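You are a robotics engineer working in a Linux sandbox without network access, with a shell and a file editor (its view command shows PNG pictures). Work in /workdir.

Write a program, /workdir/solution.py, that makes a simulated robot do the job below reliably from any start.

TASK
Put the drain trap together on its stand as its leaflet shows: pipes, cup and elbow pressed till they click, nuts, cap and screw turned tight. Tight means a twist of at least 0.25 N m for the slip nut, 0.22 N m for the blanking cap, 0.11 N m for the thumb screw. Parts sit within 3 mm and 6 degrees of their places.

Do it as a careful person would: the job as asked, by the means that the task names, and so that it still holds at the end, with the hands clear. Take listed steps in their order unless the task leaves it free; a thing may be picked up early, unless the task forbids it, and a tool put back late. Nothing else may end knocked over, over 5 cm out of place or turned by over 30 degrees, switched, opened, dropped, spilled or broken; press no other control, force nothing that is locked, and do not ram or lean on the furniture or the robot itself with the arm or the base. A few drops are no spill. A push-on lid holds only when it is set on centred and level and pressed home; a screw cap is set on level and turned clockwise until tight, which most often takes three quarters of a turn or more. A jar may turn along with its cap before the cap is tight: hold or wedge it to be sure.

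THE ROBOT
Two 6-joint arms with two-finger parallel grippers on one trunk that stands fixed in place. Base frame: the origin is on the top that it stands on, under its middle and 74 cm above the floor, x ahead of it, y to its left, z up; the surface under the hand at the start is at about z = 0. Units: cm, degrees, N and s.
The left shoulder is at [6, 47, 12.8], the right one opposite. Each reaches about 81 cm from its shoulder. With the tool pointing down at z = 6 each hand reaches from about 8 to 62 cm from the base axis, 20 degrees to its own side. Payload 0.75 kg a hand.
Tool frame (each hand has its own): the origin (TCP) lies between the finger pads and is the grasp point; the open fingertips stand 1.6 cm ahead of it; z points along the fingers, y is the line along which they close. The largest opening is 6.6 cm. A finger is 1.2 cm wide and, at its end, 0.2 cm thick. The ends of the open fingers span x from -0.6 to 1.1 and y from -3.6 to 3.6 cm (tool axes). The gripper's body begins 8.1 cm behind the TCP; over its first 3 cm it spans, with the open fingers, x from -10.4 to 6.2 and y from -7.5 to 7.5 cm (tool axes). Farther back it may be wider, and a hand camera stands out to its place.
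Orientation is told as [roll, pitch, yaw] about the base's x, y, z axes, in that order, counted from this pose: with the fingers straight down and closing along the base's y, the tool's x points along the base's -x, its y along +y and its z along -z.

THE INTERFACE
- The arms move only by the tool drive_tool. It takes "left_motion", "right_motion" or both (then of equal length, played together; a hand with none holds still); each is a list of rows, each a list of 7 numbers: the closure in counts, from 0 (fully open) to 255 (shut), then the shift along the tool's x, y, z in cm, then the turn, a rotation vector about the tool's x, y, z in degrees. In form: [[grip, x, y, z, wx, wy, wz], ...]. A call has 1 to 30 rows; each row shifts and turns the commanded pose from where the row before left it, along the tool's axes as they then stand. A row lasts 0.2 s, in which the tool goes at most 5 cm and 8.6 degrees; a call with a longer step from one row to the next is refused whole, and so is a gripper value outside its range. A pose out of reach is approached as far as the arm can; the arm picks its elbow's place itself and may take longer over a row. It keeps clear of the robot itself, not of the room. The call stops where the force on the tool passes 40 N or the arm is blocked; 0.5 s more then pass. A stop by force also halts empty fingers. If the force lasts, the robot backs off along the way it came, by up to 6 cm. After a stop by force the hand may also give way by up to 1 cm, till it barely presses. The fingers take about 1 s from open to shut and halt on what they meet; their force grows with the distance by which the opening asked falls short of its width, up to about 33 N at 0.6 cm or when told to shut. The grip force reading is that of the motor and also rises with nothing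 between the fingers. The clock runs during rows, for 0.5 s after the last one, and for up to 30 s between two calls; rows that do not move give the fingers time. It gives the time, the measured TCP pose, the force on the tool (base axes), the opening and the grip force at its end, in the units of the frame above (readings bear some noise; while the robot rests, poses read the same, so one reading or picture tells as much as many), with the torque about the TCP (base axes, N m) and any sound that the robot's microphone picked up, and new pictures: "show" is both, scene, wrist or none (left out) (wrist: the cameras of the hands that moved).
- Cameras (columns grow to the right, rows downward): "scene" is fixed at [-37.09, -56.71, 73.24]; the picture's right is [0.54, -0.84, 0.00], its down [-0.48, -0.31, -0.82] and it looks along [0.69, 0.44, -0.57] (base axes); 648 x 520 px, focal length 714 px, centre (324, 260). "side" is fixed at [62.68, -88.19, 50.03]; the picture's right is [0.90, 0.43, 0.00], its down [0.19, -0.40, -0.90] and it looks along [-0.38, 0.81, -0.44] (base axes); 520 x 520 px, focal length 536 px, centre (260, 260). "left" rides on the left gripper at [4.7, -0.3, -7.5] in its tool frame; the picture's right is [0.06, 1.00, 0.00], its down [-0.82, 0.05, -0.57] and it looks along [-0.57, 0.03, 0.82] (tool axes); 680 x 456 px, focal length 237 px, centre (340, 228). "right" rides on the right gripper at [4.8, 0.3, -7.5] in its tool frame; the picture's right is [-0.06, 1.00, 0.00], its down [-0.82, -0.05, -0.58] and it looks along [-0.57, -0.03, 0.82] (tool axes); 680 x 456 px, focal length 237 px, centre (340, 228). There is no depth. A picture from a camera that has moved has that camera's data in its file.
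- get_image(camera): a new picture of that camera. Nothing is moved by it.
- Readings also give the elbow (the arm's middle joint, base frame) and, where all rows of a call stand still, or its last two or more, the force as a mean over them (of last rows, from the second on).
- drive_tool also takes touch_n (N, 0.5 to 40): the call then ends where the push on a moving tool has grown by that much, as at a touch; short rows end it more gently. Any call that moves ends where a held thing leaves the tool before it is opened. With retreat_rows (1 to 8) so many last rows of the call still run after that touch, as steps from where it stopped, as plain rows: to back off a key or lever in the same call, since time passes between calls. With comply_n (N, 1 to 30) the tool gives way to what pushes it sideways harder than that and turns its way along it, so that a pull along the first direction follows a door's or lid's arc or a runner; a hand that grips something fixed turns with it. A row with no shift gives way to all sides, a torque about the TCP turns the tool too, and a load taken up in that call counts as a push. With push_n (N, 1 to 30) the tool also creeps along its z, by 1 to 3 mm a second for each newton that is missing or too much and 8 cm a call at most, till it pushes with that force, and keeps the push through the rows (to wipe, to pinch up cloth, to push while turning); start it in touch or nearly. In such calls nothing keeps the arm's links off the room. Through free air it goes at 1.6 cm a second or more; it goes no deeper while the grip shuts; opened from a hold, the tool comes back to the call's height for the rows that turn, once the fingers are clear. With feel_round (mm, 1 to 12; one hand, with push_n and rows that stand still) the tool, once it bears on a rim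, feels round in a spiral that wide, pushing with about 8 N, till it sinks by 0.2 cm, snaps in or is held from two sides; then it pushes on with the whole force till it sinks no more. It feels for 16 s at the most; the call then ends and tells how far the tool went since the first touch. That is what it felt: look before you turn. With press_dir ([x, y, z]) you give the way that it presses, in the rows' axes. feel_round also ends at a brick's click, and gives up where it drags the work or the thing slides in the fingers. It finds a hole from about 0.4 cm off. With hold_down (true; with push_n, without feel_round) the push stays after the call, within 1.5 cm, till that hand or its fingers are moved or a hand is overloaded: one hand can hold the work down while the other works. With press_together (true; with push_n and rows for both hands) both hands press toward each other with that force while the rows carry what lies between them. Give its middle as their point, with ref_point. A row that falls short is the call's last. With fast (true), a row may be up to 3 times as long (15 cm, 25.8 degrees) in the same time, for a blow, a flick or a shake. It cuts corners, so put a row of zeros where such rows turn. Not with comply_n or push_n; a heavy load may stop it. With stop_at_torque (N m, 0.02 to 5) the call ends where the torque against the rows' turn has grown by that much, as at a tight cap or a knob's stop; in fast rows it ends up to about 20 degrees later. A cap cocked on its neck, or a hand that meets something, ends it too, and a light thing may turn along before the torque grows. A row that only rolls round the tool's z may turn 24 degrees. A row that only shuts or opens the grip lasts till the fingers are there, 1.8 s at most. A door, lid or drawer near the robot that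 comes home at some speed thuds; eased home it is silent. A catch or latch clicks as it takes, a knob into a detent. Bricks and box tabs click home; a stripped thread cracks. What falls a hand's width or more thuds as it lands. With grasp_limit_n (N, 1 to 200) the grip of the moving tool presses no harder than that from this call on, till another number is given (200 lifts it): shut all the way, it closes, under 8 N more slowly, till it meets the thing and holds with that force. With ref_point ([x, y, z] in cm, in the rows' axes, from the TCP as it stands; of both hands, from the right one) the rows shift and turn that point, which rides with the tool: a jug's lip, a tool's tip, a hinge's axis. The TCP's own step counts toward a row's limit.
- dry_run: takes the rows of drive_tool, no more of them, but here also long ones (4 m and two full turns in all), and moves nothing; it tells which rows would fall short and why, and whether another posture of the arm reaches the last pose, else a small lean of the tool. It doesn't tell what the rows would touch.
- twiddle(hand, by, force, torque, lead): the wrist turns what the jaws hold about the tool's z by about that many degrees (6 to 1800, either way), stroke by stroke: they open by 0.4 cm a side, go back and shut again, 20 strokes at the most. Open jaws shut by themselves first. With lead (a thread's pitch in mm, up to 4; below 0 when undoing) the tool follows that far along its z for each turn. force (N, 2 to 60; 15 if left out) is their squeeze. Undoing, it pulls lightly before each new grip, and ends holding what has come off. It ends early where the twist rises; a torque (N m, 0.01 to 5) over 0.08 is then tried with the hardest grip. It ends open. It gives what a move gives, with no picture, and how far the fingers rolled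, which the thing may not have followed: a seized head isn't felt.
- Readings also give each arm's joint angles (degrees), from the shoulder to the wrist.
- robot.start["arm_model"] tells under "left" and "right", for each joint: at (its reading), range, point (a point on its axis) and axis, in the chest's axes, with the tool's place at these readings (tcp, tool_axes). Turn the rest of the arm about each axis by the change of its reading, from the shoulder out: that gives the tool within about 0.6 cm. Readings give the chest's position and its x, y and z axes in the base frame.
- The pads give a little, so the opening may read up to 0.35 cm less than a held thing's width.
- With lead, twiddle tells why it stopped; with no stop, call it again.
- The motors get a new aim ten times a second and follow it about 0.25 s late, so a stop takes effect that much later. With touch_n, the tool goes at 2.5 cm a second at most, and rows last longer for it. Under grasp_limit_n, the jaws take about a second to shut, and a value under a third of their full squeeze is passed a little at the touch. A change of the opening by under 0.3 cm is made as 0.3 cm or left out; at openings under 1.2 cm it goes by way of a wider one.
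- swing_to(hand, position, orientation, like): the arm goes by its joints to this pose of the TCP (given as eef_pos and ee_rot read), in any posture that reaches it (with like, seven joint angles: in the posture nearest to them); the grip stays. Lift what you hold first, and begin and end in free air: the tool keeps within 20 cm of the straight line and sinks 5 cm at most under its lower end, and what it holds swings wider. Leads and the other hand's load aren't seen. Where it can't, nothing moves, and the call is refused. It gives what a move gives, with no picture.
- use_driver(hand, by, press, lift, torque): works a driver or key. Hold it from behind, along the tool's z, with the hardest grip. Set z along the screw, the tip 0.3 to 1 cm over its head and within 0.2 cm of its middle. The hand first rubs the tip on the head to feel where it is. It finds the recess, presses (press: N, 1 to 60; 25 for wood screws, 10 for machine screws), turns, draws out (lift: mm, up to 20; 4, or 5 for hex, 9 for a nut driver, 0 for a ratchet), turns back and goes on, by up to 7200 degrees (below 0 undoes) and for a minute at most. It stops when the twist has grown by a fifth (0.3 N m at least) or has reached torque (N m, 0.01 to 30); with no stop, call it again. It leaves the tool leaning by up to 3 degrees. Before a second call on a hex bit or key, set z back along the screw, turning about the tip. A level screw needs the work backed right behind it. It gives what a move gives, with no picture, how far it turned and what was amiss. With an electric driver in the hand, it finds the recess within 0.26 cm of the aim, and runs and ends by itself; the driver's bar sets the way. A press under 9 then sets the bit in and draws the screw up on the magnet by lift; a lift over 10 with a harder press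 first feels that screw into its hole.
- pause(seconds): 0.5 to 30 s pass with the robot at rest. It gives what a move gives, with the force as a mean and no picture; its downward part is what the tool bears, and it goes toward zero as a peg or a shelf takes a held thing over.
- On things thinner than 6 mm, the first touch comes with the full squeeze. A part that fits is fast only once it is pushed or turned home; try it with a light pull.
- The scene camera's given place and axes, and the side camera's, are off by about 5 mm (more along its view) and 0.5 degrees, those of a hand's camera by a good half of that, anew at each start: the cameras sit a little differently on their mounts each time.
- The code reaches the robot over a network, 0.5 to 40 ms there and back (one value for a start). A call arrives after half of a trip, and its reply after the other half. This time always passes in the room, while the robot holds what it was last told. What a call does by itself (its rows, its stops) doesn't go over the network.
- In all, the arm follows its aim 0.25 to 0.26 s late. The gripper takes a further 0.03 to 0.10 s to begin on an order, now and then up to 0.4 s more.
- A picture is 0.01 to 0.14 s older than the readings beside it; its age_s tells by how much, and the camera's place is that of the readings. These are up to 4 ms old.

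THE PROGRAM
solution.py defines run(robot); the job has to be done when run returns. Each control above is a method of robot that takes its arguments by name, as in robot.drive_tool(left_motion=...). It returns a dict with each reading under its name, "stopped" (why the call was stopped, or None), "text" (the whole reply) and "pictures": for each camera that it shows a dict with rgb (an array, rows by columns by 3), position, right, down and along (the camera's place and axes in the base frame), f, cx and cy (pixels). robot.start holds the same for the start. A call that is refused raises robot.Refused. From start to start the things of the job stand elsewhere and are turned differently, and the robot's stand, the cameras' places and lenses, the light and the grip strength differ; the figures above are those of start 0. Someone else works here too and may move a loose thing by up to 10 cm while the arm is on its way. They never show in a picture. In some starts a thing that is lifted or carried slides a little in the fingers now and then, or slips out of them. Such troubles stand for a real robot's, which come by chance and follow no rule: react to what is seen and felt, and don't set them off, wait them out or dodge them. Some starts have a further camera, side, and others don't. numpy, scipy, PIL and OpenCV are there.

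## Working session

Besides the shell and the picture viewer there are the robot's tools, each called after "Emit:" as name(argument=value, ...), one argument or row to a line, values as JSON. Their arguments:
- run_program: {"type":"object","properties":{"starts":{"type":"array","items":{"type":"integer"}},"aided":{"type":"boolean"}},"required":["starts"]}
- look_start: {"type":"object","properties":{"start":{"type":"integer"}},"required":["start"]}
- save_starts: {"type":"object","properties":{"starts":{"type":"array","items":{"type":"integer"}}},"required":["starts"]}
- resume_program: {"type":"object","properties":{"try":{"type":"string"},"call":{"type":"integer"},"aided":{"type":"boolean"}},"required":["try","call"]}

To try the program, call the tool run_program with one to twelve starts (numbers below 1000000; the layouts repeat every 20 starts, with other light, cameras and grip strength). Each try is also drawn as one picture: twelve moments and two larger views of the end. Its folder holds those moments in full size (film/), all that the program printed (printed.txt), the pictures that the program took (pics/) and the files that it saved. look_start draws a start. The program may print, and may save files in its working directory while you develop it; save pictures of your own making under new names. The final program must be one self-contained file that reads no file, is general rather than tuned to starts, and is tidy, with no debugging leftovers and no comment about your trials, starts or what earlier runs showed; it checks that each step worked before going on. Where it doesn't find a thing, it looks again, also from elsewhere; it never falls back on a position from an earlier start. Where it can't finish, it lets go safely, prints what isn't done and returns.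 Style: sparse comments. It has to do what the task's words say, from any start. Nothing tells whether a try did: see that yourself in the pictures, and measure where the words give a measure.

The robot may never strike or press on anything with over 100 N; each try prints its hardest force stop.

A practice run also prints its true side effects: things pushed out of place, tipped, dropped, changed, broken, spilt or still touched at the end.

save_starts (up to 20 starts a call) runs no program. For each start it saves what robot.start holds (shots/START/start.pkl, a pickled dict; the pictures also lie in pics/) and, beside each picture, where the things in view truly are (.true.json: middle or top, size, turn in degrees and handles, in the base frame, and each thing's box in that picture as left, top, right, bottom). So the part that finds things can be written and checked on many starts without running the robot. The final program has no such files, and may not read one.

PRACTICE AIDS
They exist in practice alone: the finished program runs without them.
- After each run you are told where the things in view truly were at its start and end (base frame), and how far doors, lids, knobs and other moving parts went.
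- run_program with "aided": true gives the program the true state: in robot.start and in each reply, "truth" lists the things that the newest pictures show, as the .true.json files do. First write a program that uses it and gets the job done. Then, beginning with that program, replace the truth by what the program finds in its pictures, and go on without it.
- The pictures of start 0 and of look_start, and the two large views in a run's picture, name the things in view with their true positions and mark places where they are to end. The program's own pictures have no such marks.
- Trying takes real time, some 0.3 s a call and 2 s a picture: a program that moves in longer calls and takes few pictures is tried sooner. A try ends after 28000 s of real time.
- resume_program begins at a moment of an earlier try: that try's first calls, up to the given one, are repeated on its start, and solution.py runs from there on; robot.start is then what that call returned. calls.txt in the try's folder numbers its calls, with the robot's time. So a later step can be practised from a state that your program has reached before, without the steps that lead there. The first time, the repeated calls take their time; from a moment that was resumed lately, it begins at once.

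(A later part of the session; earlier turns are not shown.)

```bash
cd /workdir; cat src/a_geom.py src/b_shapes.py src/c_fit.py
```

```text
"""Assembles the drain trap on its stand in the order of its leaflet. Units: cm, radians, N."""
import math
import os

for _name in ("OMP_NUM_THREADS", "OPENBLAS_NUM_THREADS"):
    os.environ.setdefault(_name, "1")

import cv2
import numpy as np
from scipy.spatial import ConvexHull

cv2.setNumThreads(1)
DEG = math.pi / 180
EX, EY, EZ = np.eye(3)
HANDS = ("left", "right")


class Trouble(Exception):
    """A step did not work; the caller may try again."""


# ---------------------------------------------------------------- geometry

def norm(v):
    return float(np.linalg.norm(v))


def unit(v):
    return np.asarray(v, float) / max(norm(v), 1e-12)


def cross(a, b):
    return np.array([a[1] * b[2] - a[2] * b[1], a[2] * b[0] - a[0] * b[2], a[0] * b[1] - a[1] * b[0]])


def angle(a, b):
    return math.atan2(norm(cross(a, b)), float(np.dot(a, b)))


def wrap(a):
    return (a + math.pi) % (2 * math.pi) - math.pi


def rot(v):
    return cv2.Rodrigues(np.asarray(v, float))[0]


def rotvec(R):
    v = np.array([R[2, 1] - R[1, 2], R[0, 2] - R[2, 0], R[1, 0] - R[0, 1]]) / 2
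    c = (np.trace(R) - 1) / 2
    if c < -0.9:
        return cv2.Rodrigues(np.ascontiguousarray(R))[0].ravel()
    return unit(v) * math.atan2(norm(v), c)


def align(a, b):
    """The least rotation that takes direction a to direction b."""
    axis = cross(a, b)
    if norm(axis) < 1e-9:
        axis = cross(a, EX if abs(a[0]) < 0.8 else EY)
    return rot(unit(axis) * angle(a, b))


def pose(p=(0, 0, 0), R=None):
    T = np.eye(4)
    T[:3, 3] = p
    if R is not None:
        T[:3, :3] = R
    return T


def inv(T):
    return pose(-T[:3, :3].T @ T[:3, 3], T[:3, :3].T)


def apply(T, X):
    return np.asarray(X, float) @ T[:3, :3].T + T[:3, 3]


def shifted(T, v):
    return pose(T[:3, 3] + v, T[:3, :3])


def twist(d, centre):
    """The motion that turns by d[3:] about centre and shifts by d[:3]."""
    R = rot(d[3:])
    return pose(centre + d[:3] - R @ centre, R)


def untwist(T, centre):
    return np.r_[apply(T, centre) - centre, rotvec(T[:3, :3])]


def apart(A, B):
    return norm(A[:3, 3] - B[:3, 3]), norm(rotvec(A[:3, :3].T @ B[:3, :3]))


def spread(shift, turn, R=None):
    """A pose covariance from deviations (cm and degrees) along the axes R."""
    C = np.diag(np.r_[np.ones(3) * shift, np.ones(3) * turn * DEG] ** 2)
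    if R is not None:
        B = np.kron(np.eye(2), R)
        C = B @ C @ B.T
    return C


# ---------------------------------------------------------------- shapes

class Lathe:
    """A turned solid about z. Its outline lists (radius, height[, edge weight]), outside going up."""

    def __init__(self, outline, at=None):
        self.at = np.eye(4) if at is None else at
        self.weight = np.array([p[2] if len(p) > 2 else 1.0 for p in outline])
        self.a = np.array([p[:2] for p in outline], float)
        self.b = np.roll(self.a, -1, 0)
        d = self.b - self.a
        self.normal = np.c_[d[:, 1], -d[:, 0]] / np.linalg.norm(d, axis=1)[:, None]
        self.out = self.normal + np.roll(self.normal, 1, 0)
        self.real = np.maximum(self.a[:, 0], self.b[:, 0]) > 0
        a, d = self.a[self.real], d[self.real]
        dz = np.where(np.abs(d[:, 1]) < 1e-3, 1e-3, d[:, 1])
        self.slope = d[:, 0] / dz
        self.base = a[:, 0] - self.slope * a[:, 1]
        self.low, self.high = np.minimum(a[:, 1], a[:, 1] + dz), np.maximum(a[:, 1], a[:, 1] + dz)
        self.centre = np.array([0, 0, (self.a[:, 1].min() + self.a[:, 1].max()) / 2])
        self.radius = np.hypot(self.a[:, 0], self.a[:, 1] - self.centre[2]).max() + 0.01

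    def hit(self, o, d):
        k, r = self.slope, self.base + self.slope * o[2]
        dz = d[:, 2:]
        A = (d[:, :1] ** 2 + d[:, 1:2] ** 2) - (k * dz) ** 2 + 1e-12
        B = (d[:, :1] * o[0] + d[:, 1:2] * o[1]) - k * r * dz
        D = B * B - A * (o[0] ** 2 + o[1] ** 2 - r * r)
        root = np.sqrt(np.maximum(D, 0))
        best = np.full(len(d), np.inf)
        for t in ((-B - root) / A, (root - B) / A):
            z = o[2] + t * dz
            best = np.minimum(best, np.where((D > 0) & (t > 0) & (z >= self.low) & (z <= self.high), t, np.inf).min(1))
        return best

    def distance(self, P):
        a, d = self.a[self.real], (self.b - self.a)[self.real]
        r, z = np.hypot(P[:, :1], P[:, 1:2]) - a[:, 0], P[:, 2:] - a[:, 1]
        s = np.clip((r * d[:, 0] + z * d[:, 1]) / (d * d).sum(1), 0, 1)
        inside = (((z < 0) != (z < d[:, 1])) & (r < z * self.slope)).sum(1) % 2
        return np.sqrt(((r - s * d[:, 0]) ** 2 + (z - s * d[:, 1]) ** 2).min(1)) * (1 - 2 * inside)

    def skin(self, step):
        points = []
        for a, b, n in zip(self.a, self.b, self.normal):
            count = int(norm(b - a) / step) + 1 if n[0] > 0.5 else 1
            for r, z in a + np.arange(count)[:, None] / count * (b - a):
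                th = np.linspace(0, 2 * math.pi, max(int(2 * math.pi * r / step), 1), endpoint=False)
                points.append(np.c_[r * np.cos(th), r * np.sin(th), z + 0 * th])
        return apply(self.at, np.concatenate(points))

    def edges(self, eye, step):
        """Points, tangents, outward nudges and weights of the rims and of the outline seen from eye."""
        parts = []
        for (r, z), out, w in zip(self.a, self.out, self.weight):
            if r > 0 and w > 0:
                n = int(min(max(2 * math.pi * r / step, 10), 72))
                th = np.arange(n) * (2 * math.pi / n)
                c, s, one = np.cos(th), np.sin(th), np.ones(n)
                parts.append(np.stack([r * c, r * s, z * one, -s, c, 0 * one, out[0] * c, out[0] * s, out[1] * one, w * one], 1))
        rho, facing = max(math.hypot(eye[0], eye[1]), 1e-6), math.atan2(eye[1], eye[0])
        for a, b, n in zip(self.a, self.b, self.normal):
            length = math.hypot(*(b - a))
            if n[0] < 0.2 or length < 0.5 * step or a[0] + b[0] == 0:
                continue
            c = (a[0] - n[1] * (eye[2] - a[1]) / n[0]) / rho
            if abs(c) < 1:
                m = int(min(max(length / step, 1), 30))
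                rz = a + ((np.arange(m) + 0.5) / m)[:, None] * (b - a)
                t = (b - a) / length
                for th in (facing - math.acos(c), facing + math.acos(c)):
                    c1, s1 = math.cos(th), math.sin(th)
                    rest = np.tile([t[0] * c1, t[0] * s1, t[1], n[0] * c1, n[0] * s1, n[1], 1.0], (m, 1))
                    parts.append(np.column_stack([rz[:, 0] * c1, rz[:, 0] * s1, rz[:, 1], rest]))
        return np.concatenate(parts) if parts else np.zeros((0, 10))


class Box:
    """A block between two corners; top, foot and sides weight its edges."""

    def __init__(self, low, high, top=1.0, foot=0.5, sides=0.0, at=None):
        self.at = np.eye(4) if at is None else at
        self.low, self.high = np.array(low, float), np.array(high, float)
        self.weights = top, foot, sides
        self.centre = (self.low + self.high) / 2
        self.radius = norm(self.high - self.low) / 2 + 0.01

    def hit(self, o, d):
        d = np.where(np.abs(d) < 1e-9, 1e-9, d)
        a, b = (self.low - o) / d, (self.high - o) / d
        near, far = np.minimum(a, b).max(1), np.maximum(a, b).min(1)
        return np.where((near < far) & (near > 0), near, np.inf)

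    def distance(self, P):
        d = np.maximum(self.low - P, P - self.high)
        return np.linalg.norm(np.maximum(d, 0), axis=1) + np.minimum(d.max(1), 0)

    def edges(self, eye, step):
        half, parts = (self.high - self.low) / 2, []
        for i, j, k in ((0, 1, 2), (1, 0, 2), (2, 0, 1)):
            n = int(min(max(half[i] / step, 2), 60))
            for sj in (-1, 1):
                for sk in (-1, 1):
                    w = self.weights[2 if i == 2 else 0 if sk > 0 else 1]
                    if w > 0:
                        e = np.zeros((n, 10))
                        e[:, i] = half[i] * ((np.arange(n) + 0.5) * 2 / n - 1)
                        e[:, j], e[:, k] = sj * half[j], sk * half[k]
                        e[:, :3] += self.centre
                        e[:, 3 + i], e[:, 6 + j], e[:, 6 + k], e[:, 9] = 1, sj, sk, w
                        parts.append(e)
        return np.concatenate(parts) if parts else np.zeros((0, 10))


class Hull:
    """The convex solid round some points."""

    def __init__(self, points):
        self.at, self.centre = np.eye(4), np.mean(points, 0)
        self.radius = np.linalg.norm(points - self.centre, axis=1).max() + 0.01
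        self.planes = np.unique(ConvexHull(points).equations.round(3), axis=0)

    def hit(self, o, d):
        closing = d @ self.planes[:, :3].T
        t = -(self.planes[:, :3] @ o + self.planes[:, 3]) / np.where(np.abs(closing) < 1e-9, 1e-9, closing)
        near, far = np.where(closing < 0, t, -np.inf).max(1), np.where(closing >= 0, t, np.inf).min(1)
        return np.where((near < far) & (near > 0), near, np.inf)

    def distance(self, P):
        return (P @ self.planes[:, :3].T + self.planes[:, 3]).max(1)


def rod(a, b, r, w=0.0):
    a, b = np.array(a, float), np.array(b, float)
    n = norm(b - a)
    return Lathe([(0, 0), (r, 0, w), (r, n, w), (0, n)], pose(a, align(EZ, b - a)))


def place(shapes, T):
    return [(s, T @ s.at) for s in shapes]


def cast(solids, eye, d):
    """For rays eye + t * d, the least t at which each meets one of the placed shapes."""
    t = np.full(len(d), np.inf)
    dd = np.einsum("ij,ij->i", d, d)
    for shape, T in solids:
        c = T[:3, :3] @ shape.centre + T[:3, 3] - eye
        near = np.flatnonzero(c @ c - (d @ c) ** 2 / dd < shape.radius ** 2)
        if len(near):
            t[near] = np.minimum(t[near], shape.hit((eye - T[:3, 3]) @ T[:3, :3], d[near] @ T[:3, :3]))
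    return t


def clearance(solids, P, radii=0.0, far=2.0):
    """For sets of balls P (sets, balls, 3), each set's least distance to the placed shapes, up to far."""
    flat = P.reshape(-1, 3)
    r = np.broadcast_to(radii, P.shape[:-1]).ravel()
    best, square, reach = np.full(len(flat), far), np.einsum("ij,ij->i", flat, flat), r + far
    for shape, T in solids:
        c = T[:3, :3] @ shape.centre + T[:3, 3]
        near = np.flatnonzero(square - 2 * flat @ c + c @ c < (shape.radius + reach) ** 2)
        if len(near):
            best[near] = np.minimum(best[near], shape.distance((flat[near] - T[:3, 3]) @ T[:3, :3]) - r[near])
    return best.reshape(P.shape[:-1]).min(-1)


def spread_over(T, X):
    """Points X (m, 3) under each of the poses T (n, 4, 4)."""
    return X @ np.swapaxes(T[:, :3, :3], 1, 2) + T[:, None, :3, 3]


def place_all(solids, T):
    return [(shape, T @ at) for shape, at in solids]


# ---------------------------------------------------------------- pictures and edge fitting

class View:
    """One picture with its camera's pose T; free marks the pixels that no finger covers."""

    def __init__(self, picture, T=None):
        self.rgb = picture["rgb"]
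        self.f, self.c = picture["f"], np.array([picture["cx"], picture["cy"]]) - 0.5
        if T is None:
            u, _, vt = np.linalg.svd(np.column_stack([picture[k] for k in ("right", "down", "along")]))
            T = pose(picture["position"], u @ vt)
        self.T = T
        self.free = np.zeros(self.rgb.shape[:2], np.uint8)
        self.free[2:-2, 2:-2] = 1
        self._tensor = self._maps = None

    @property
    def eye(self):
        return self.T[:3, 3]

    def project(self, X):
        P = (np.asarray(X) - self.eye) @ self.T[:3, :3]
        return P[..., :2] / np.maximum(P[..., 2:], 0.3) * self.f + self.c, P[..., 2]

    def rays(self, uv):
        uv = np.asarray(uv, float)
        return np.concatenate([(uv - self.c) / self.f, np.ones(uv.shape[:-1] + (1,))], -1) @ self.T[:3, :3].T

    def on_level(self, uv, z):
        d = self.rays(uv)
        return self.eye + d * (z - self.eye[2]) / np.minimum(d[..., 2:], -1e-3)

    def look_up(self, image, uv):
        ij = np.clip(np.rint(uv).astype(int), 0, [image.shape[1] - 1, image.shape[0] - 1])
        return image[ij[..., 1], ij[..., 0]]

    def tensor(self):
        if self._tensor is None:
            img = cv2.GaussianBlur(np.sqrt(self.rgb.astype(np.float32) + 40) * 26, (0, 0), 0.6)
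            gx, gy = (cv2.Scharr(img, -1, i, 1 - i, scale=1 / 32) for i in (1, 0))
            mean = np.full((1, 3), 1 / 3, np.float32)
            self._tensor = cv2.merge([cv2.transform(a * b, mean) for a, b in ((gx, gx), (gx, gy), (gy, gy))])
        return self._tensor

    def maps(self):
        """Half-size maps of how near an edge of each of eight directions is."""
        if self._maps is None:
            J = self.tensor()
            a, b = J[..., 0] - J[..., 2], 2 * J[..., 1]
            size = np.sqrt(a * a + b * b)
            ridge = size > 0.75 * cv2.dilate(size, np.ones((3, 3), np.uint8))
            strength = (size / (size + 40) * ridge * self.free).astype(np.float32)
            a, b = a / (size + 1e-6), b / (size + 1e-6)
            maps = []
            for k in range(8):
                m = strength * np.clip(3 * (a * math.cos(k * math.pi / 4) + b * math.sin(k * math.pi / 4)) - 1.8, 0, 1)
                m = cv2.dilate(m, np.ones((3, 3), np.uint8))[::2, ::2]
                maps.append(np.maximum(m, 0.6 * cv2.dilate(m, np.ones((3, 3), np.uint8))))
            self._maps = np.array(maps)
        return self._maps

    def lighten(self):
        self._tensor = self._maps = None

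    def edges(self, solids, blockers=(), step=3.0):
        """The visible edge points of placed shapes: places, tangents and weights."""
        found = []
        for shape, T in solids:
            eye = (self.eye - T[:3, 3]) @ T[:3, :3]
            e = shape.edges(eye, step * max(norm(eye - shape.centre), 6) / self.f)
            e[:, :9] = (e[:, :9].reshape(-1, 3) @ T[:3, :3].T).reshape(-1, 9)
            e[:, :3] += T[:3, 3]
            found.append(e)
        e = np.concatenate(found)
        uv, depth = self.project(e[:, :3])
        e = e[(depth > 2) & (self.look_up(self.free, uv) > 0)]
        e = e[cast(list(solids) + list(blockers), self.eye, e[:, :3] + 0.012 * e[:, 6:9] - self.eye) > 0.999]
        return e[:, :3], e[:, 3:6], e[:, 9]

    def lines(self, X, tangent, centre):
        """Pixels, edge normals, and how the pixels move with a twist about centre."""
        uv, depth = self.project(X)
        R = self.T[:3, :3]
        G = (R.T[None, :2] * self.f - (uv - self.c)[:, :, None] * R[:, 2]) / depth[:, None, None]
        t = np.einsum("nij,nj->ni", G, tangent)
        n = np.c_[-t[:, 1], t[:, 0]] / (np.linalg.norm(t, axis=1)[:, None] + 1e-9)
        return uv, n, np.concatenate([G, np.cross((X - centre)[:, None], G)], 2)

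    def peaks(self, uv, n, reach):
        """Offsets and strengths of the four best edges along each normal."""
        d = np.arange(-reach - 1, reach + 2, dtype=np.float32)
        at = (uv[:, None] + d[:, None] * n[:, None]).astype(np.float32)
        J = cv2.remap(self.tensor(), at, None, cv2.INTER_LINEAR, borderMode=cv2.BORDER_REPLICATE)
        nx, ny = n[:, :1], n[:, 1:]
        across = J[..., 0] * nx * nx + 2 * J[..., 1] * nx * ny + J[..., 2] * ny * ny
        g = np.sqrt(np.maximum(across, 0))
        clean = np.maximum(3 * across - 2 * (J[..., 0] + J[..., 2]), 0)[:, 1:-1]
        a, b, c = g[:, :-2], g[:, 1:-1], g[:, 2:]
        strength = ((b >= a) & (b > c)) * clean / (clean + 25) * (0.6 + 0.4 * clean / (clean + 300))
        strength = strength * cv2.remap(self.free, at, None, cv2.INTER_NEAREST)[:, 1:-1]
        offset = d[1:-1] + np.clip(0.5 * (c - a) / np.maximum(2 * b - a - c, 1e-6), -0.5, 0.5)
        best = np.argsort(-strength, 1)[:, :4]
        return np.take_along_axis(offset, best, 1), np.take_along_axis(strength, best, 1)


class Fit:
    def __init__(self, T, C=None, score=0.0, count=0, cost=0.0):
        self.T, self.C, self.score, self.count, self.cost = T, C, score, count, cost


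def refine(views, edges_of, T, C, start=None, reach=6, rounds=3):
    """Moves a model from start till its edges lie on the pictures'; (T, C) is what was known before."""
    centre, info = T[:3, 3].copy(), np.linalg.inv(C)
    now = T if start is None else start
    fit = Fit(now, C)
    for left in range(rounds, 0, -1):
        rows = []
        for view in views:
            X, tangent, w = edges_of(view, now)
            if len(X):
                uv, n, G = view.lines(X, tangent, centre)
                rows.append((np.einsum("ni,nij->nj", n, G), w, *view.peaks(uv, n, 3 + (reach if left > 1 else 0))))
        if not rows:
            return Fit(now, C)
        J, w, offset, strength = (np.concatenate(a) for a in zip(*rows))
        gone, d = untwist(now @ inv(T), centre), np.zeros(6)
        widest = max(0.5 * reach * (left - 1) / max(rounds - 1, 1), 1.0)
        for sigma in np.geomspace(widest, max(0.5 * widest, 0.7), 5):
            r = offset - (J @ d)[:, None]
            like = strength * np.exp(-0.5 * (r / sigma) ** 2)
            share = like / (0.15 + like.sum(1, keepdims=True)) * (w / (2.0 * sigma ** 2 + 1.0))[:, None]
            H = info + (J * share.sum(1)[:, None]).T @ J
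            d = np.linalg.solve(H, J.T @ (share * offset).sum(1) - info @ gone)
        now = twist(d, centre) @ now
        match = (strength * np.exp(-0.5 * (offset - (J @ d)[:, None]) ** 2)).max(1)
        fit = Fit(now, np.linalg.inv(H), float(match @ w / w.sum()), float(w.sum()), float((gone + d) @ info @ (gone + d)))
    return fit


def search(views, edges_of, T, C, tries=1500, keep=3, reach=4):
    """Like refine, for a model that may lie many pixels off: samples the uncertainty first."""
    centre, rng = T[:3, 3], np.random.default_rng(0)
    root, tables = np.linalg.cholesky(C), []
    for view in views:
        X, tangent, w = edges_of(view, T)
        if len(X):
            k = np.linspace(0, len(X) - 1, min(len(X), 220)).astype(int)
            uv, n, G = view.lines(X[k], tangent[k], centre)
            way = np.rint(np.arctan2(n[:, 1], n[:, 0]) * 8 / math.pi).astype(int) % 8
            tables.append((view.maps(), way, (uv / 2 + 0.5).astype(np.float32), (G @ root / 2).astype(np.float32),
                           w[k] * len(X) / len(k)))
    if not tables:
        return Fit(T, C)
    total = sum(t[4].sum() for t in tables)

    def merit(Z):
        value = 0
        for maps, way, uv, G, w in tables:
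            ij = ((G.reshape(-1, 6) @ Z.T.astype(np.float32)).reshape(len(G), 2, -1) + uv[:, :, None]).astype(np.int32)
            value = value + w @ maps[way[:, None], np.clip(ij[:, 1], 0, maps.shape[1] - 1), np.clip(ij[:, 0], 0, maps.shape[2] - 1)]
        return value / total - 0.004 * (Z * Z).sum(1)

    G = np.concatenate([t[3] for t in tables]).reshape(-1, 6)
    value, vectors = np.linalg.eigh(G.T @ G * 2 / len(G))
    pixels = 2 * np.sqrt(np.maximum(value, 1e-9))
    Z = rng.normal(size=(tries, 6)) * np.where(pixels > 2.5, 1.2, 0) @ vectors.T
    Z[0] = 0
    for jitter in (3.0, 2.0, 1.2):
        Z = Z[np.argsort(-merit(Z))[:40]]
        steps = rng.normal(size=(400, 6)) * np.minimum(jitter / pixels, 0.5) @ vectors.T
        Z = np.r_[Z, np.repeat(Z, 10, 0) + steps]
    chosen = []
    for z in Z[np.argsort(-merit(Z))[:120]]:
        if len(chosen) < keep and all(norm((z - other) @ vectors * pixels) > 3.5 for other in chosen):
            chosen.append(z)
    fits = [refine(views, edges_of, T, C, twist(root @ z, centre) @ T, reach) for z in chosen]
    return max(fits, key=lambda fit: fit.score - 0.003 * fit.cost)


def edges_for(shapes, blockers=(), step=3.0):
    return lambda view, T: view.edges(place(shapes, T), blockers, step)
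```

```bash
cd /workdir; cat src/d_hand.py src/e_kin.py src/f_parts.py
```

```text
# ---------------------------------------------------------------- the hand

# Points of one finger in tool axes, with y counted outward from its gripping face.
FINGER_EDGES = np.array([[(0.67, 0, 1.555), (0.0, 0, 1.535)], [(-0.18, 0.017, 1.26), (-2.37, 0.63, -4.77)],
                         [(0.96, -0.03, 1.49), (1.81, 1.84, -2.73)]])
FINGER_HULL = np.array([(0.85, 0, 1.58), (-0.15, 0, 1.55), (-2.7, 0.7, -5.7), (2.25, 2.4, -4.0), (1.95, 0.55, -3.85),
                        (2.55, 0.6, -5.9), (2.5, 7, -4.8), (-2.7, 7, -6.5)])


def finger_points(points, gap, side):
    return (points + [0, gap / 2, 0]) * [1, side, 1]


def finger_edges(view, T):
    X, tangent = [], []
    for side in (-1, 1):
        for (a, b), n in zip(finger_points(FINGER_EDGES, view.gap, side), (10, 40, 30)):
            X.append(np.linspace(a, b, n))
            tangent.append(np.tile(unit(b - a), (n, 1)))
    X = np.concatenate(X)
    return apply(T, X), np.concatenate(tangent) @ T[:3, :3].T, np.ones(len(X))


def hand_view(picture, mount, tool, gap):
    view = View(picture, mount)
    for side in (-1, 1):
        hull = cv2.convexHull(np.rint(view.project(finger_points(FINGER_HULL, gap, side))[0]).astype(np.int32))
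        cv2.fillConvexPoly(view.free, hull, 0)
        cv2.polylines(view.free, [hull], True, 0, 5)
    view.T = tool @ mount
    return view


# Sections of a finger: z, least and most x, least and most y.
SECTIONS = np.array([(1.56, -0.2, 0.85, 0, 0.2), (0.8, -0.45, 1.05, 0.03, 0.55), (0, -0.65, 1.25, 0.1, 0.85), (-1, -1, 1.45, 0.2, 1.3),
                     (-2, -1.4, 1.65, 0.3, 1.75), (-3.2, -1.8, 2.0, 0.4, 2.25), (-4.7, -2.4, 2.55, 0.55, 2.6), (-6.6, -2.4, 2.4, 0.55, 2.6)])
FINGER = np.array([(x, y, s[0]) for s in SECTIONS for x, y in ((s[1], s[3]), (s[2], s[3]), (s[1], s[4]), (s[2], s[4]),
                                                               ((s[1] + s[2]) / 2, s[4]))])
FINGER_SOLIDS = {side: Hull(FINGER * [1, side, 1]) for side in (-1, 1)}
BODY_SOLIDS = [Box((-2.3, -7.6, -10.6), (2.3, 7.6, -7.6)), Box((-3.6, -2.6, -22), (2.6, 2.6, -10.6)), Box((2.3, -0.8, -9.3), (6.3, 0.8, -7.2)),
               Box((-12.3, -2.3, -15), (-3.6, 2.3, -9.9))]
BODY_BALLS = np.array([(x, y, -9.1, 2.0) for x in (-0.7, 0.7) for y in (-6.2, -4, -2, 0, 2, 4, 6.2)] + [
    (-9.2, 0, -12.4, 3.7), (-4.5, 0, -12.5, 2.4), (5.2, 0, -8.2, 1.3), (3.3, 0, -8.5, 1.1), (-0.7, 0, -12.5, 3.3), (0, 0, -16.5, 3.6),
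    (0, 0, -20, 4.2)])


def hand_balls(gap):
    """Centres and radii, with a margin, of balls that cover the hand."""
    margin = 0.08 + 0.06 * (1.56 - FINGER[:, 2])
    return (np.vstack([finger_points(FINGER, gap, -1), finger_points(FINGER, gap, 1), BODY_BALLS[:, :3]]),
            np.r_[margin, margin, BODY_BALLS[:, 3] + 0.5])


def hand_solids(T, gap):
    return place(BODY_SOLIDS, T) + [(solid, T @ pose((0, side * gap / 2, 0))) for side, solid in FINGER_SOLIDS.items()]


# ---------------------------------------------------------------- arm kinematics

UPPER, FORE, WRIST = np.array([5.955, 0, 30.0]), 30.0, 19.98
LIMITS = np.array([(-170, 170), (-100, 68), (20, 172), (-170, 170), (-102, 123), (-171, 171)]) * DEG
DOWN = np.diag([-1.0, 1.0, -1.0])


def turns(axis, a):
    """Rotation matrices about one coordinate axis for an array of angles."""
    a = np.asarray(a, float)
    R = np.zeros(a.shape + (3, 3))
    i, j = (axis + 1) % 3, (axis + 2) % 3
    R[..., axis, axis] = 1
    R[..., i, i] = R[..., j, j] = np.cos(a)
    R[..., j, i] = np.sin(a)
    R[..., i, j] = -R[..., j, i]
    return R


def chain(shoulder, q):
    """Tool poses, elbows, wrists and joint axes for joint angles q (..., 6)."""
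    q = np.asarray(q, float)
    pan = turns(2, q[..., 0])
    fore = pan @ turns(1, q[..., 1] + q[..., 2])
    rolled = fore @ turns(2, q[..., 3])
    R = rolled @ turns(1, q[..., 4]) @ turns(2, q[..., 5])
    elbow = shoulder + pan @ turns(1, q[..., 1]) @ UPPER
    wrist = elbow + FORE * fore[..., 2]
    T = np.zeros(q.shape[:-1] + (4, 4))
    T[..., :3, :3], T[..., :3, 3], T[..., 3, 3] = R, wrist + WRIST * R[..., 2], 1
    axes = np.stack([pan[..., 2], pan[..., 1], pan[..., 1], fore[..., 2], rolled[..., 1], R[..., 2]], -2)
    return T, elbow, wrist, axes


def jacobian(shoulder, q):
    T, elbow, wrist, axes = chain(shoulder, q)
    levers = T[:3, 3] - np.array([shoulder, shoulder, elbow, wrist, wrist, wrist])
    return np.c_[np.cross(axes, levers), axes].T


def solve(shoulder, T, flip=False):
    """Joint angles for tool poses T (..., 4, 4); beyond reach the elbow comes out under its limit."""
    w = T[..., :3, 3] - WRIST * T[..., :3, 2] - shoulder
    r, upper, lean = np.hypot(w[..., 0], w[..., 1]), norm(UPPER), math.atan2(UPPER[0], UPPER[2])
    bend = np.arccos(np.clip((r * r + w[..., 2] ** 2 - upper ** 2 - FORE ** 2) / (2 * upper * FORE), -1, 1))
    q0 = np.arctan2(w[..., 1], w[..., 0])
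    q1 = np.arctan2(r, w[..., 2]) - np.arctan2(FORE * np.sin(bend), upper + FORE * np.cos(bend)) - lean
    R = np.swapaxes(turns(2, q0) @ turns(1, q1 + bend + lean), -1, -2) @ T[..., :3, :3]
    s = -1 if flip else 1
    return np.stack([q0, q1, bend + lean, np.arctan2(s * R[..., 1, 2], s * R[..., 0, 2]),
                     s * np.arccos(np.clip(R[..., 2, 2], -1, 1)), np.arctan2(s * R[..., 2, 1], -s * R[..., 2, 0])], -1)


# ---------------------------------------------------------------- the stand and the parts

BOARD_TOP = 0.9
INLET, OUTLET, BRANCH = np.array([0, 1.07, 10.95]), np.array([0, -7.46, 10.95]), np.array([0, 8.59, 9.48])
BOARD = Box((-8, -34, 0), (18, 34, BOARD_TOP), 1, 0.3)
PLATE = Box((-5, -12, BOARD_TOP), (5, 12, 1.88), 1, 0.5)
SOCKET = [(0, -3.6, 0), (2.08, -3.6, 0), (2.08, -2.0, 0), (2.17, -2.0, 0.3), (2.17, -0.14), (2.06, 0, 0.4), (1.8, 0, 0.4),
          (1.64, -0.15), (1.64, -2.0, 0.4), (0, -2.0)]
SPOUT = [(0, -2.8, 0), (1.28, -2.8, 0), (1.28, -1.3, 0), (1.37, -1.25, 0), (1.37, -0.3, 0.3), (1.26, 0), (0.66, 0, 0.5),
         (0.66, 0.12, 0), (0.55, 0.23, 0.5), (0, 0.23)]
BEND = [(0, (INLET[1] + OUTLET[1]) / 2 + 4.265 * math.cos(a), 8.3 - 4.265 * math.sin(a)) for a in np.linspace(0, math.pi, 5)]
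PIPEWORK = ([rod(a, b, 2.0) for a, b in zip(BEND, BEND[1:])] + [rod((0, 1, 5.6), (0, 9.4, 5.0), 1.2), rod((0, 8.6, 5), (0, 8.6, 7), 1.2),
            Box((-1.2, 7.2, 1.9), (1.2, 9.2, 4.2)), Box((-2.3, -4.6, 1.9), (2.3, -1.8, 3.6))])
MOUTHS = [Lathe(SOCKET, pose(INLET)), Lathe(SOCKET, pose(OUTLET)), Lathe(SPOUT, pose(BRANCH))]
HOLDER = Lathe([(0, 0.9, 0), (0.98, 0.9, 0.3), (0.98, 2.2, 0.5), (0, 2.2)], pose((13.55, 0.05, 0)))
PEGS = [Lathe([(0, 0.9, 0), (r, 0.9, 0), (r, 2.1, 0), (0, 2.1)], pose((-3.5, y, 0))) for y, r in ((28, 1.5), (-28, 1.5), (20, 1.8), (-20, 0.6))]
LEAFLETS = Box((0, -64, -3), (12, 64, 29.8), at=pose((25.1, 0, 0), turns(1, math.atan(0.5))))
BASKET = Box((-10.2, -71, 0), (21.4, -44, 8.5))
TABLE, WALL = Box((-60, -120, -9), (60, 120, 0)), Box((-60, 64, 0), (60, 90, 120))
LANDMARKS = place([BOARD, PLATE, HOLDER] + MOUTHS, np.eye(4))
SCREENS = place(PIPEWORK, np.eye(4))
ROOM = place(PEGS + [TABLE, WALL, LEAFLETS, BASKET, Box((-5, -66, 8), (16, -49, 12))], np.eye(4))


def ground(P):
    """The height of what bears a loose part, under points P."""
    x, y = P[..., 0], P[..., 1]
    z = np.where((np.abs(x - 5) < 13) & (np.abs(y) < 34), BOARD_TOP, 0)
    return np.maximum(np.where((np.abs(x) < 5) & (np.abs(y) < 12), 1.88, z), (x - 25.1) * 2)


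class Part:
    """A part of the trap, with its frame at its middle and z up as it is fitted.

    Its outline and holds count heights from its foot. A hold is (height, width, depth of that spot in the fingers)."""

    def __init__(self, name, colour, outline, holds, seat, lift):
        self.name, self.colour, self.lift = name, colour, lift
        self.half = max(p[1] for p in outline) / 2
        self.radius = max(p[0] for p in outline)
        self.shapes = [Lathe(outline, pose((0, 0, -self.half)))]
        self.skin = self.shapes[0].skin(0.9)
        self.seat = pose(np.add(seat, (0, 0, self.half)))
        self.spins = np.arange(24) * 15 * DEG
        self.holds, self.offset, self.lean, self.fussy, self.squeeze = holds, 0.15, 50 * DEG, 3.0, 200
        self.T = self.in_hand = None
        self.done = False

    def solids(self, T=None):
        return place(self.shapes, self.T if T is None else T)


def ring(inner, outer, thick):
    return [(inner, 0, 0.3), (outer, 0, 0.5), (outer, thick), (inner, thick)]


def pipe(length):
    return [(1.12, 0), (1.47, 0, 0.5), (1.6, 0.15, 0.5), (1.6, length - 1.2), (1.34, length - 1.2, 0.5), (1.34, length), (1.12, length)]


def make_parts():
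    nut = [(2.23, 0), (2.6, 0), (2.6, 1.97), (1.64, 1.97), (1.64, 1.7, 0.3), (2.23, 1.7, 0)]
    cap = [(0, 1.4), (1.42, 1.4, 0), (1.42, 0), (1.78, 0), (1.78, 1.75, 0.7), (1.65, 1.88, 0.5), (0, 1.88)]
    cup = [(0.33, 1.3, 0), (1.38, 1.3, 0), (1.38, 0), (1.8, 0), (1.8, 2.06, 0.3), (2.67, 2.06), (2.67, 4.0), (1.88, 4.0, 0.3), (1.88, 4.24, 0.5),
           (1.72, 4.24), (1.72, 2.7, 0.5), (0.33, 2.7)]
    flange = [(0.36, 0, 0.3), (1.62, 0), (1.62, 1.3, 0.3), (2.9, 1.3, 0.5), (2.9, 1.5), (2.8, 1.6, 0.5), (1.5, 1.6), (1.42, 1.5, 0.3), (1.42, 0.3, 0.3),
              (0.36, 0.3)]
    dome = [(0, 3.3), (1.1, 3.3, 0), (1.1, 0), (1.43, 0), (1.43, 3.63, 0.5), (1.27, 3.8, 0.7), (0, 3.8)]
    screw = [(0, 0), (0.28, 0), (0.28, 1.05, 0.3), (0.56, 1.05), (0.56, 2.6, 0.3), (0.87, 2.6), (0.87, 4.1), (0, 4.1)]
    elbow = [(0, 1.3), (1.38, 1.3, 0), (1.38, 0), (1.78, 0), (1.78, 3.9, 0.5), (0.9, 4.6, 0.5), (0, 4.6)]
    up = lambda mouth, z: mouth + z * EZ
    parts = [Part("branch washer", "red", ring(0.73, 1.27, 0.4), [(0.2, 2.54, 1.15)], BRANCH, 1.5),
             Part("long pipe", "white", pipe(8.2), [(z, 3.2, 0.6) for z in (6.0, 4.6, 3.0, 1.4)], up(INLET, -2), 3.0),
             Part("short pipe", "grey", pipe(6.2), [(z, 3.2, 0.6) for z in (4.0, 2.7, 1.2)], up(OUTLET, -2), 3.0),
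             Part("blanking cap", "black", cap, [(1.05, 3.56, 0.8)], up(BRANCH, -0.9), 2.6)]
    for mouth, length in ((INLET, 8.2), (OUTLET, 6.2)):
        parts.append(Part("pipe seal", "blue", ring(1.66, 2.04, 0.6), [(0.3, 4.08, 1.1)], mouth, length - 1))
    for mouth, length in ((INLET, 8.2), (OUTLET, 6.2)):
        parts.append(Part("slip nut", "white", nut, [(1.1, 5.2, 0.8)], up(mouth, -1.1), length + 0.1))
    parts += [Part("waste cup", "white", cup, [(3.1, 5.34, 0.7), (1.0, 3.6, 0.7)], up(INLET, 5.0), 2.2),
              Part("outlet elbow", "grey", elbow, [], up(OUTLET, 3.0), 2.2),
              Part("waste gasket", "black", ring(1.93, 2.86, 0.4), [(0.2, 5.72, 1.15)], up(INLET, 9.0), 1.5),
              Part("waste flange", "metal", flange, [(1.45, 5.8, 1.1), (0.5, 3.24, 0.9)], up(INLET, 8.1), 2.3),
              Part("thumb screw", "brass", screw, [(3.4, 1.74, 0.9), (1.8, 1.12, 1.0)], up(INLET, 7.35), 2.1),
              Part("strainer dome", "metal", dome, [(2.8, 2.86, 0.7), (1.2, 2.86, 0.7)], up(INLET, 8.4), 4.0)]
    for k, y in ((0, -20), (4, 28), (5, -28), (10, 20)):
        parts[k].T = pose((-3.5, y, 1.8 + parts[k].half))
    bend = parts[9]
    bend.shapes.append(Lathe([(0, 1, 0), (1.25, 1, 0), (1.25, 3.25), (0.98, 3.25), (0.98, 1.9, 0), (0, 1.9)], pose((0, 0, 2.7 - bend.half), align(EZ, EX))))
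    bend.skin = np.vstack([shape.skin(0.9) for shape in bend.shapes])
    bend.seat[:3, :3], bend.spins = turns(2, -math.pi / 2), np.zeros(1)
    return parts
```

```bash
cd /workdir; cat src/g_arm.py src/h_cell.py
```

```text
# ---------------------------------------------------------------- one arm

FRICTION = np.array([0.12, 0.92, 0.36, 0.2, 0.28, 0.2]) * DEG
SAG = np.array([0, -0.22, 0.03, 0, 0, 0]) * DEG
WANDER = np.r_[np.ones(3) * 0.05, np.ones(3) * 0.12 * DEG]
OPEN = 6.6


def read_pose(reply, hand):
    roll, pitch, yaw = np.array(reply[hand + "_ee_rot"]) * DEG
    return pose(reply[hand + "_eef_pos"], turns(2, yaw) @ turns(1, pitch) @ turns(0, roll) @ DOWN)


def counts(gap):
    return float(np.clip(255 * (1 - gap / OPEN), 0, 255))


class Arm:
    """Drives one arm in the stand's frame, and learns from its camera how its readings are off."""

    def __init__(self, robot, name):
        self.robot, self.name, self.side = robot, name, 1 if name == "left" else -1
        start = robot.start
        self.shoulder = np.round(np.add(start["chest position"], start["arm_model"][name]["point"][1]), 1)
        self.take(start)
        self.aim, self.slack = self.q.copy(), SAG.copy()
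        self.grip, self.held = counts(self.gap), None
        self.given_mount = inv(self.read) @ View(start["pictures"][name]).T
        self.mount, self.mount_spread = self.given_mount, spread(0.25, 0.25)
        # joint zeros, the shoulder's place, and a lasting and a passing error of the tool
        self.state = np.r_[np.zeros(6), self.shoulder, np.zeros(12)]
        self.doubt = np.diag(np.r_[np.array([1.2, 1, 1, 2.5, 2.5, 2.5]) * DEG, 1.4, 1.4, 0.3, 0.1, 0.1, 0.1, np.ones(3) * 0.3 * DEG, WANDER] ** 2)
        self.seen_at = self.read

    def take(self, reply):
        self.read = read_pose(reply, self.name)
        self.q = solve(self.shoulder, self.read)
        self.gap = reply[self.name + "_finger_gap"]
        self.force = np.array(reply.get(self.name + "_mean force", reply[self.name + "_wrist_force"]))

    @property
    def joints(self):
        return self.q + self.state[:6]

    @property
    def tool(self):
        return self.forward(self.joints)

    def tip(self):
        d = self.state[9:15] + self.state[15:]
        return pose(d[:3], rot(d[3:]))

    def forward(self, joints):
        return chain(self.state[6:9], joints)[0] @ self.tip()

    def inverse(self, T):
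        return solve(self.state[6:9], T @ inv(self.tip()))

    def room(self, joints):
        """How far the joints are from their limits; below zero they are out of reach."""
        q = joints - self.state[:6]
        return np.minimum(q - LIMITS[:, 0], LIMITS[:, 1] - q).min(-1)

    def within_reach(self, T):
        wrist = apply(T, (0, 0, -WRIST)) - self.state[6:9]
        return shifted(T, wrist * (min(1, 60.1 / norm(wrist)) - 1))

    def learn_mount(self, picture):
        view = View(picture, self.mount)
        view.gap = self.gap
        fit = search([view], finger_edges, np.eye(4), self.mount_spread)
        if fit.score > 0.45:
            self.mount, self.mount_spread = inv(fit.T) @ self.mount, fit.C + spread(0.02, 0.03)

    def look(self, landmarks, blockers, picture=None):
        """A picture whose camera pose is fitted to the landmarks; view.sure is the quality of that fit."""
        picture = picture or self.robot.get_image(camera=self.name)["pictures"][self.name]
        self.read = View(picture).T @ inv(self.given_mount)
        self.q = solve(self.shoulder, self.read)
        way, turn = apart(self.read, self.seen_at)
        self.seen_at, keep = self.read, math.exp(-way / 10 - turn / 0.5)
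        fade = np.r_[np.ones(15), np.ones(6) * keep]
        fade_in = np.r_[np.ones(6) * 0.03 * DEG, np.zeros(9), WANDER] ** 2 * (1.1 - keep * keep)
        self.state, self.doubt = self.state * fade, self.doubt * np.outer(fade, fade) + np.diag(fade_in)
        tool = self.tool
        view, centre = hand_view(picture, self.mount, tool, self.gap), pose(tool[:3, 3])
        axes = np.kron(np.eye(2), tool[:3, :3])
        F = np.hstack([jacobian(self.state[6:9], self.joints), np.eye(6)[:, :3], axes, axes])
        C = F @ self.doubt @ F.T
        rough = np.trace(C[3:, 3:]) > (1.2 * DEG) ** 2

        def edges_of(_, T):
            return view.edges(place_all(landmarks, T @ inv(centre)), place_all(blockers, T @ inv(centre)) + near, 4.0)

        near = place(self.held.shapes, tool @ self.held.in_hand) if self.held else []
        fit = search([view], edges_of, centre, C + spread(0.05, 0.2), 8000 if rough else 600, 6 if rough else 2)
        view.sure = fit.score if fit.count > 40 else 0.0
        if view.sure > (0.42 if rough else 0.3):
            before = np.linalg.inv(C + spread(0.05, 0.2))
            d = untwist(inv(fit.T @ inv(centre)), tool[:3, 3])
            gained = np.linalg.inv(fit.C) - before
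            mix = self.doubt @ F.T @ np.linalg.inv(np.eye(6) + gained @ C)
            self.state = self.state + mix @ np.linalg.solve(fit.C, d)
            self.doubt = self.doubt - mix @ gained @ F @ self.doubt
            for _ in range(2):
                rest = untwist(twist(F @ mix @ np.linalg.solve(fit.C, d), tool[:3, 3]) @ tool @ inv(self.tool), tool[:3, 3])
                self.state = self.state + self.doubt @ F.T @ np.linalg.solve(F @ self.doubt @ F.T, rest)
            view.T = self.tool @ self.mount
        return view

    def send(self, rows, **options):
        reply = self.robot.drive_tool(**{self.name + "_motion": [[float(v) for v in row] for row in rows]}, **options)
        self.take(reply)
        if reply["stopped"] or "push_n" in options or "comply_n" in options:
            self.reset_aim()
        return reply

    def reset_aim(self):
        self.aim, self.slack = self.q.copy(), SAG.copy()

    def rows(self, aims):
        rows = []
        poses = chain(self.shoulder, np.vstack([self.aim, aims]))[0]
        for A, B in zip(poses, poses[1:]):
            step = inv(A) @ B
            d = np.r_[step[:3, 3], rotvec(step[:3, :3]) / DEG]
            n = int(max(norm(d[:3]) / 4.9, norm(d[3:]) / 8.5)) + 1
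            rows += [[self.grip, *(rot(-i / n * d[3:] * DEG) @ d[:3] / n), *(d[3:] / n)] for i in range(n)]
        self.aim = aims[-1]
        return rows

    def follow(self, path, rest=0, **options):
        """Drives through joint angles, a row each, leading every joint by its friction."""
        path = np.asarray(path) - self.state[:6]
        lead, aims, was = self.aim - self.q - self.slack, [], self.q
        for step, q in zip(np.diff(path, axis=0, prepend=[was]), path):
            lead = np.clip(lead + step * FRICTION / (0.06 * DEG), -FRICTION, FRICTION)
            aims.append(q + self.slack + lead)
        rows = self.rows(np.array(aims)) + [[self.grip] + [0] * 6] * rest
        for i in range(0, len(rows), 30):
            reply = self.send(rows[i:i + 30], **options)
            if reply["stopped"]:
                return reply
        lag = self.aim - self.q - self.slack
        moved = ((self.q - was) * lead > 0) & (np.abs(self.q - was) > 0.15 * DEG) & (np.abs(lead) > 0.9 * FRICTION)
        self.slack = self.slack + np.clip(0.45 * (lag - np.where(moved, lead, np.clip(lag, -FRICTION, FRICTION))), -0.4 * DEG, 0.4 * DEG)
        return reply

    def line(self, T, step=1.5):
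        """Joint angles along the straight way to T, eased in and out."""
        now = self.tool
        way, turn = apart(now, T)
        n = int(max(way / step, turn / (5 * DEG))) + 2
        d = untwist(T @ inv(now), now[:3, 3])
        return self.inverse(np.array([twist(d * s, now[:3, 3]) @ now for s in eased(n)]))

    def glide(self, T, step=1.5, **options):
        path = self.line(T, step)
        if self.room(path).min() < -4 * DEG:
            raise Trouble("out of reach")
        return self.follow(path, **options)

    def settle(self, T, within=0.1, point=(0, 0, 0), scale=(1, 1, 1), tries=4):
        """Glides till a point of the tool is near its place."""
        for _ in range(tries):
            off = norm((apply(T, point) - apply(self.tool, point)) * scale)
            if off < within and apart(T, self.tool)[1] < 1.2 * DEG:
                break
            self.glide(T, rest=1)
        return norm((apply(T, point) - apply(self.tool, point)) * scale)

    def fingers(self, gap, limit=200):
        self.grip = counts(gap)
        return self.send([[self.grip] + [0] * 6] * 2, grasp_limit_n=limit)


def eased(n):
    s = np.arange(1, n + 1) / n
    return s - 0.7 * np.sin(2 * math.pi * s) / (2 * math.pi)


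# ---------------------------------------------------------------- both arms in the room

LINK = [Lathe([(0, -4), (r, -3), (r, n + 3), (0, n + 4)]) for r, n in ((3.8, 30.6), (3.6, 30.0))]


class Cell:
    """The arms, the parts and what is known of their places."""

    def __init__(self, robot):
        self.robot, self.parts = robot, make_parts()
        self.arms = [Arm(robot, hand) for hand in HANDS]
        self.rng = np.random.default_rng(1)
        self.fixed = LANDMARKS + SCREENS + ROOM

    def other(self, arm):
        return self.arms[arm is self.arms[0]]

    def find_stand(self):
        pegged = [solid for part in self.parts if part.T is not None for solid in part.solids()]
        pictures = self.robot.start["pictures"]
        for attempt in range(4):
            views = [View(pictures[name]) for name in (("scene",), ("scene", "side"), HANDS, ("scene",))[attempt] if name in pictures]
            wide = 1 + attempt // 2
            fit = max((search(views, lambda view, T: view.edges(place_all(LANDMARKS + pegged, T), (), 6.0),
                              pose((31 + x, y, 0), turns(2, yaw * DEG)), spread((2.5, 2.5, 0.4), (0.4, 0.4, 2)), 2500, 1)
                       for x in range(-9 * wide, 9 * wide + 1, 6) for y in range(-12 * wide, 12 * wide + 1, 6)
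                       for yaw in ((0,) if attempt < 3 else (-12, -6, 6, 12))), key=lambda fit: fit.score)
            if fit.score > 0.45:
                break
            pictures = {name: self.robot.get_image(camera=name)["pictures"][name] for name in pictures}
        else:
            raise Trouble("the trap's stand is not in view")
        yaw = math.atan2(fit.T[1, 0], fit.T[0, 0])
        base = inv(pose(fit.T[:3, 3] * [1, 1, 0], turns(2, yaw)))
        feet = [rod(arm.shoulder * [1, 1, 0], arm.shoulder * [1, 1, 0.2], 11) for arm in self.arms]
        self.fixed = self.fixed + place([rod((0, 0, 0), (0, 0, 9), 6), rod((0, 0, 6), (-22, 0, 60), 4)] + feet, base)
        for arm in self.arms:
            arm.state[0], arm.state[6:9] = -yaw, apply(base, arm.shoulder)
            arm.learn_mount(pictures[arm.name])
            self.look(arm, pictures[arm.name])

    def arm_solids(self, arm, joints=None):
        joints = arm.joints if joints is None else joints
        _, elbow, wrist, _ = chain(arm.state[6:9], joints)
        tool = arm.forward(joints)
        links = [(link, pose(a, align(EZ, b - a))) for link, a, b in zip(LINK, (arm.state[6:9], elbow), (elbow, wrist))]
        return links + hand_solids(tool, arm.gap) + (arm.held.solids(tool @ arm.held.in_hand) if arm.held else [])

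    def part_solids(self, but=()):
        held = [arm.held for arm in self.arms]
        return [solid for part in self.parts if part.T is not None and part not in but and part not in held for solid in part.solids()]

    def obstacles(self, arm=None, but=()):
        return self.fixed + self.part_solids(but) + (self.arm_solids(self.other(arm)) if arm else [])

    def free(self, arm, joints, solids, gap=None, loaded=True):
        """The clearance of the arm, and of what it holds, for each set of joint angles."""
        centres, radii = hand_balls(max(arm.gap, OPEN * (1 - arm.grip / 255)) if gap is None else gap)
        if arm.held and loaded:
            skin = apply(arm.held.in_hand, arm.held.skin)
            centres, radii = np.vstack([centres, skin]), np.r_[radii, np.full(len(skin), 0.1)]
        T, elbow, wrist, _ = chain(arm.state[6:9], joints)
        s = np.linspace(0.17, 1, 6)[:, None]
        links = np.concatenate([wrist[:, None] + s * (elbow - wrist)[:, None], elbow[:, None] + s[:3] * (arm.state[6:9] - elbow)[:, None]], 1)
        return clearance(solids, np.concatenate([spread_over(T @ arm.tip(), centres), links], 1), np.r_[radii, np.full(9, 5.0)])

    def look(self, arm, picture=None):
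        known = [part for part in self.parts if part.done]
        return arm.look(LANDMARKS + [solid for part in known for solid in part.solids()],
                        SCREENS + self.part_solids(known) + self.arm_solids(self.other(arm)), picture)

    def route(self, arm, goal, solids, margin=1.5):
        """Joint angles to go by, so that the arm gets to the goal clear of everything."""
        start = arm.joints
        ends = [(arm.forward(j), min(margin, float(self.free(arm, j[None], solids)[0]) - 0.15)) for j in (start, goal)]

        def passable(a, b):
            joints = np.linspace(a, b, int(np.abs((b - a) * [55, 55, 50, 25, 25, 12]).sum() / 2.0) + 3)
            T = arm.forward(joints)
            need = margin
            for end, least in ends:
                way = np.linalg.norm(T[:, :3, 3] - end[:3, 3], axis=1) + 5 * np.linalg.norm(T[:, :3, :3] - end[:3, :3], axis=(1, 2))
                need = np.minimum(need, least + 0.2 * np.maximum(way - 1, 0))
            return all((self.free(arm, joints[k], solids) >= need[k]).all() for k in (slice(2, None, 5), slice(None)) if len(joints[k]))

        if passable(start, goal):
            return [goal]
        before, after = [(start, [])], [(goal, [goal])]
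        for k in range(70):
            for tree, rival in ((before, after), (after, before)):
                if k < 5:
                    node, way = tree[0] if k < 2 else tree[-1]
                    via = arm.inverse(arm.within_reach(shifted(arm.forward(tree[0][0]), (4, 9, 15, 22, 30)[k] * EZ)))
                else:
                    node, way = tree[self.rng.integers(len(tree))]
                    via = node + self.rng.uniform(0, 0.7, 6) * (rival[-1][0] - node) + self.rng.normal(size=6) * [0.15, 0.15, 0.2, 0.3, 0.3, 0.4]
                if arm.room(via) < 0 or via[4] < 0.2 or not passable(node, via):
                    continue
                way = way + [via] if tree is before else [via] + way
                tree.append((via, way))
                for far, rest in sorted(rival, key=lambda entry: norm(entry[0] - via))[:6]:
                    if passable(via, far):
                        path = [start] + (way + rest if tree is before else rest + way)
                        for i in range(len(path) - 2, 0, -1):
                            if passable(path[i - 1], path[i + 1]):
                                del path[i]
                        return path[1:]
        raise Trouble("no free way for the %s arm" % arm.name)

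    def travel(self, arm, T, but=()):
        goal = arm.inverse(T)
        if arm.room(goal) < -3 * DEG:
            raise Trouble("out of reach")
        path, was = [], arm.joints
        for via in self.route(arm, goal, self.obstacles(arm, but)):
            poses = arm.forward(np.linspace(was, via, 9))
            way, turn = np.sum([apart(A, B) for A, B in zip(poses, poses[1:])], 0)
            path += list(was + eased(int(max(way / 2.8, turn / (5.5 * DEG))) + 2)[:, None] * (via - was))
            was = via
        reply = arm.follow(path, rest=1)
        if reply["stopped"]:
            raise Trouble("the %s arm was stopped on its way: %s" % (arm.name, reply["stopped"]))

    def park(self, arm):
        T = pose(arm.state[6:9] + [25, -arm.side * 9, 13], turns(2, -arm.side * 0.5) @ DOWN)
        if apart(arm.tool, T)[0] > 3:
            self.travel(arm, T)
```

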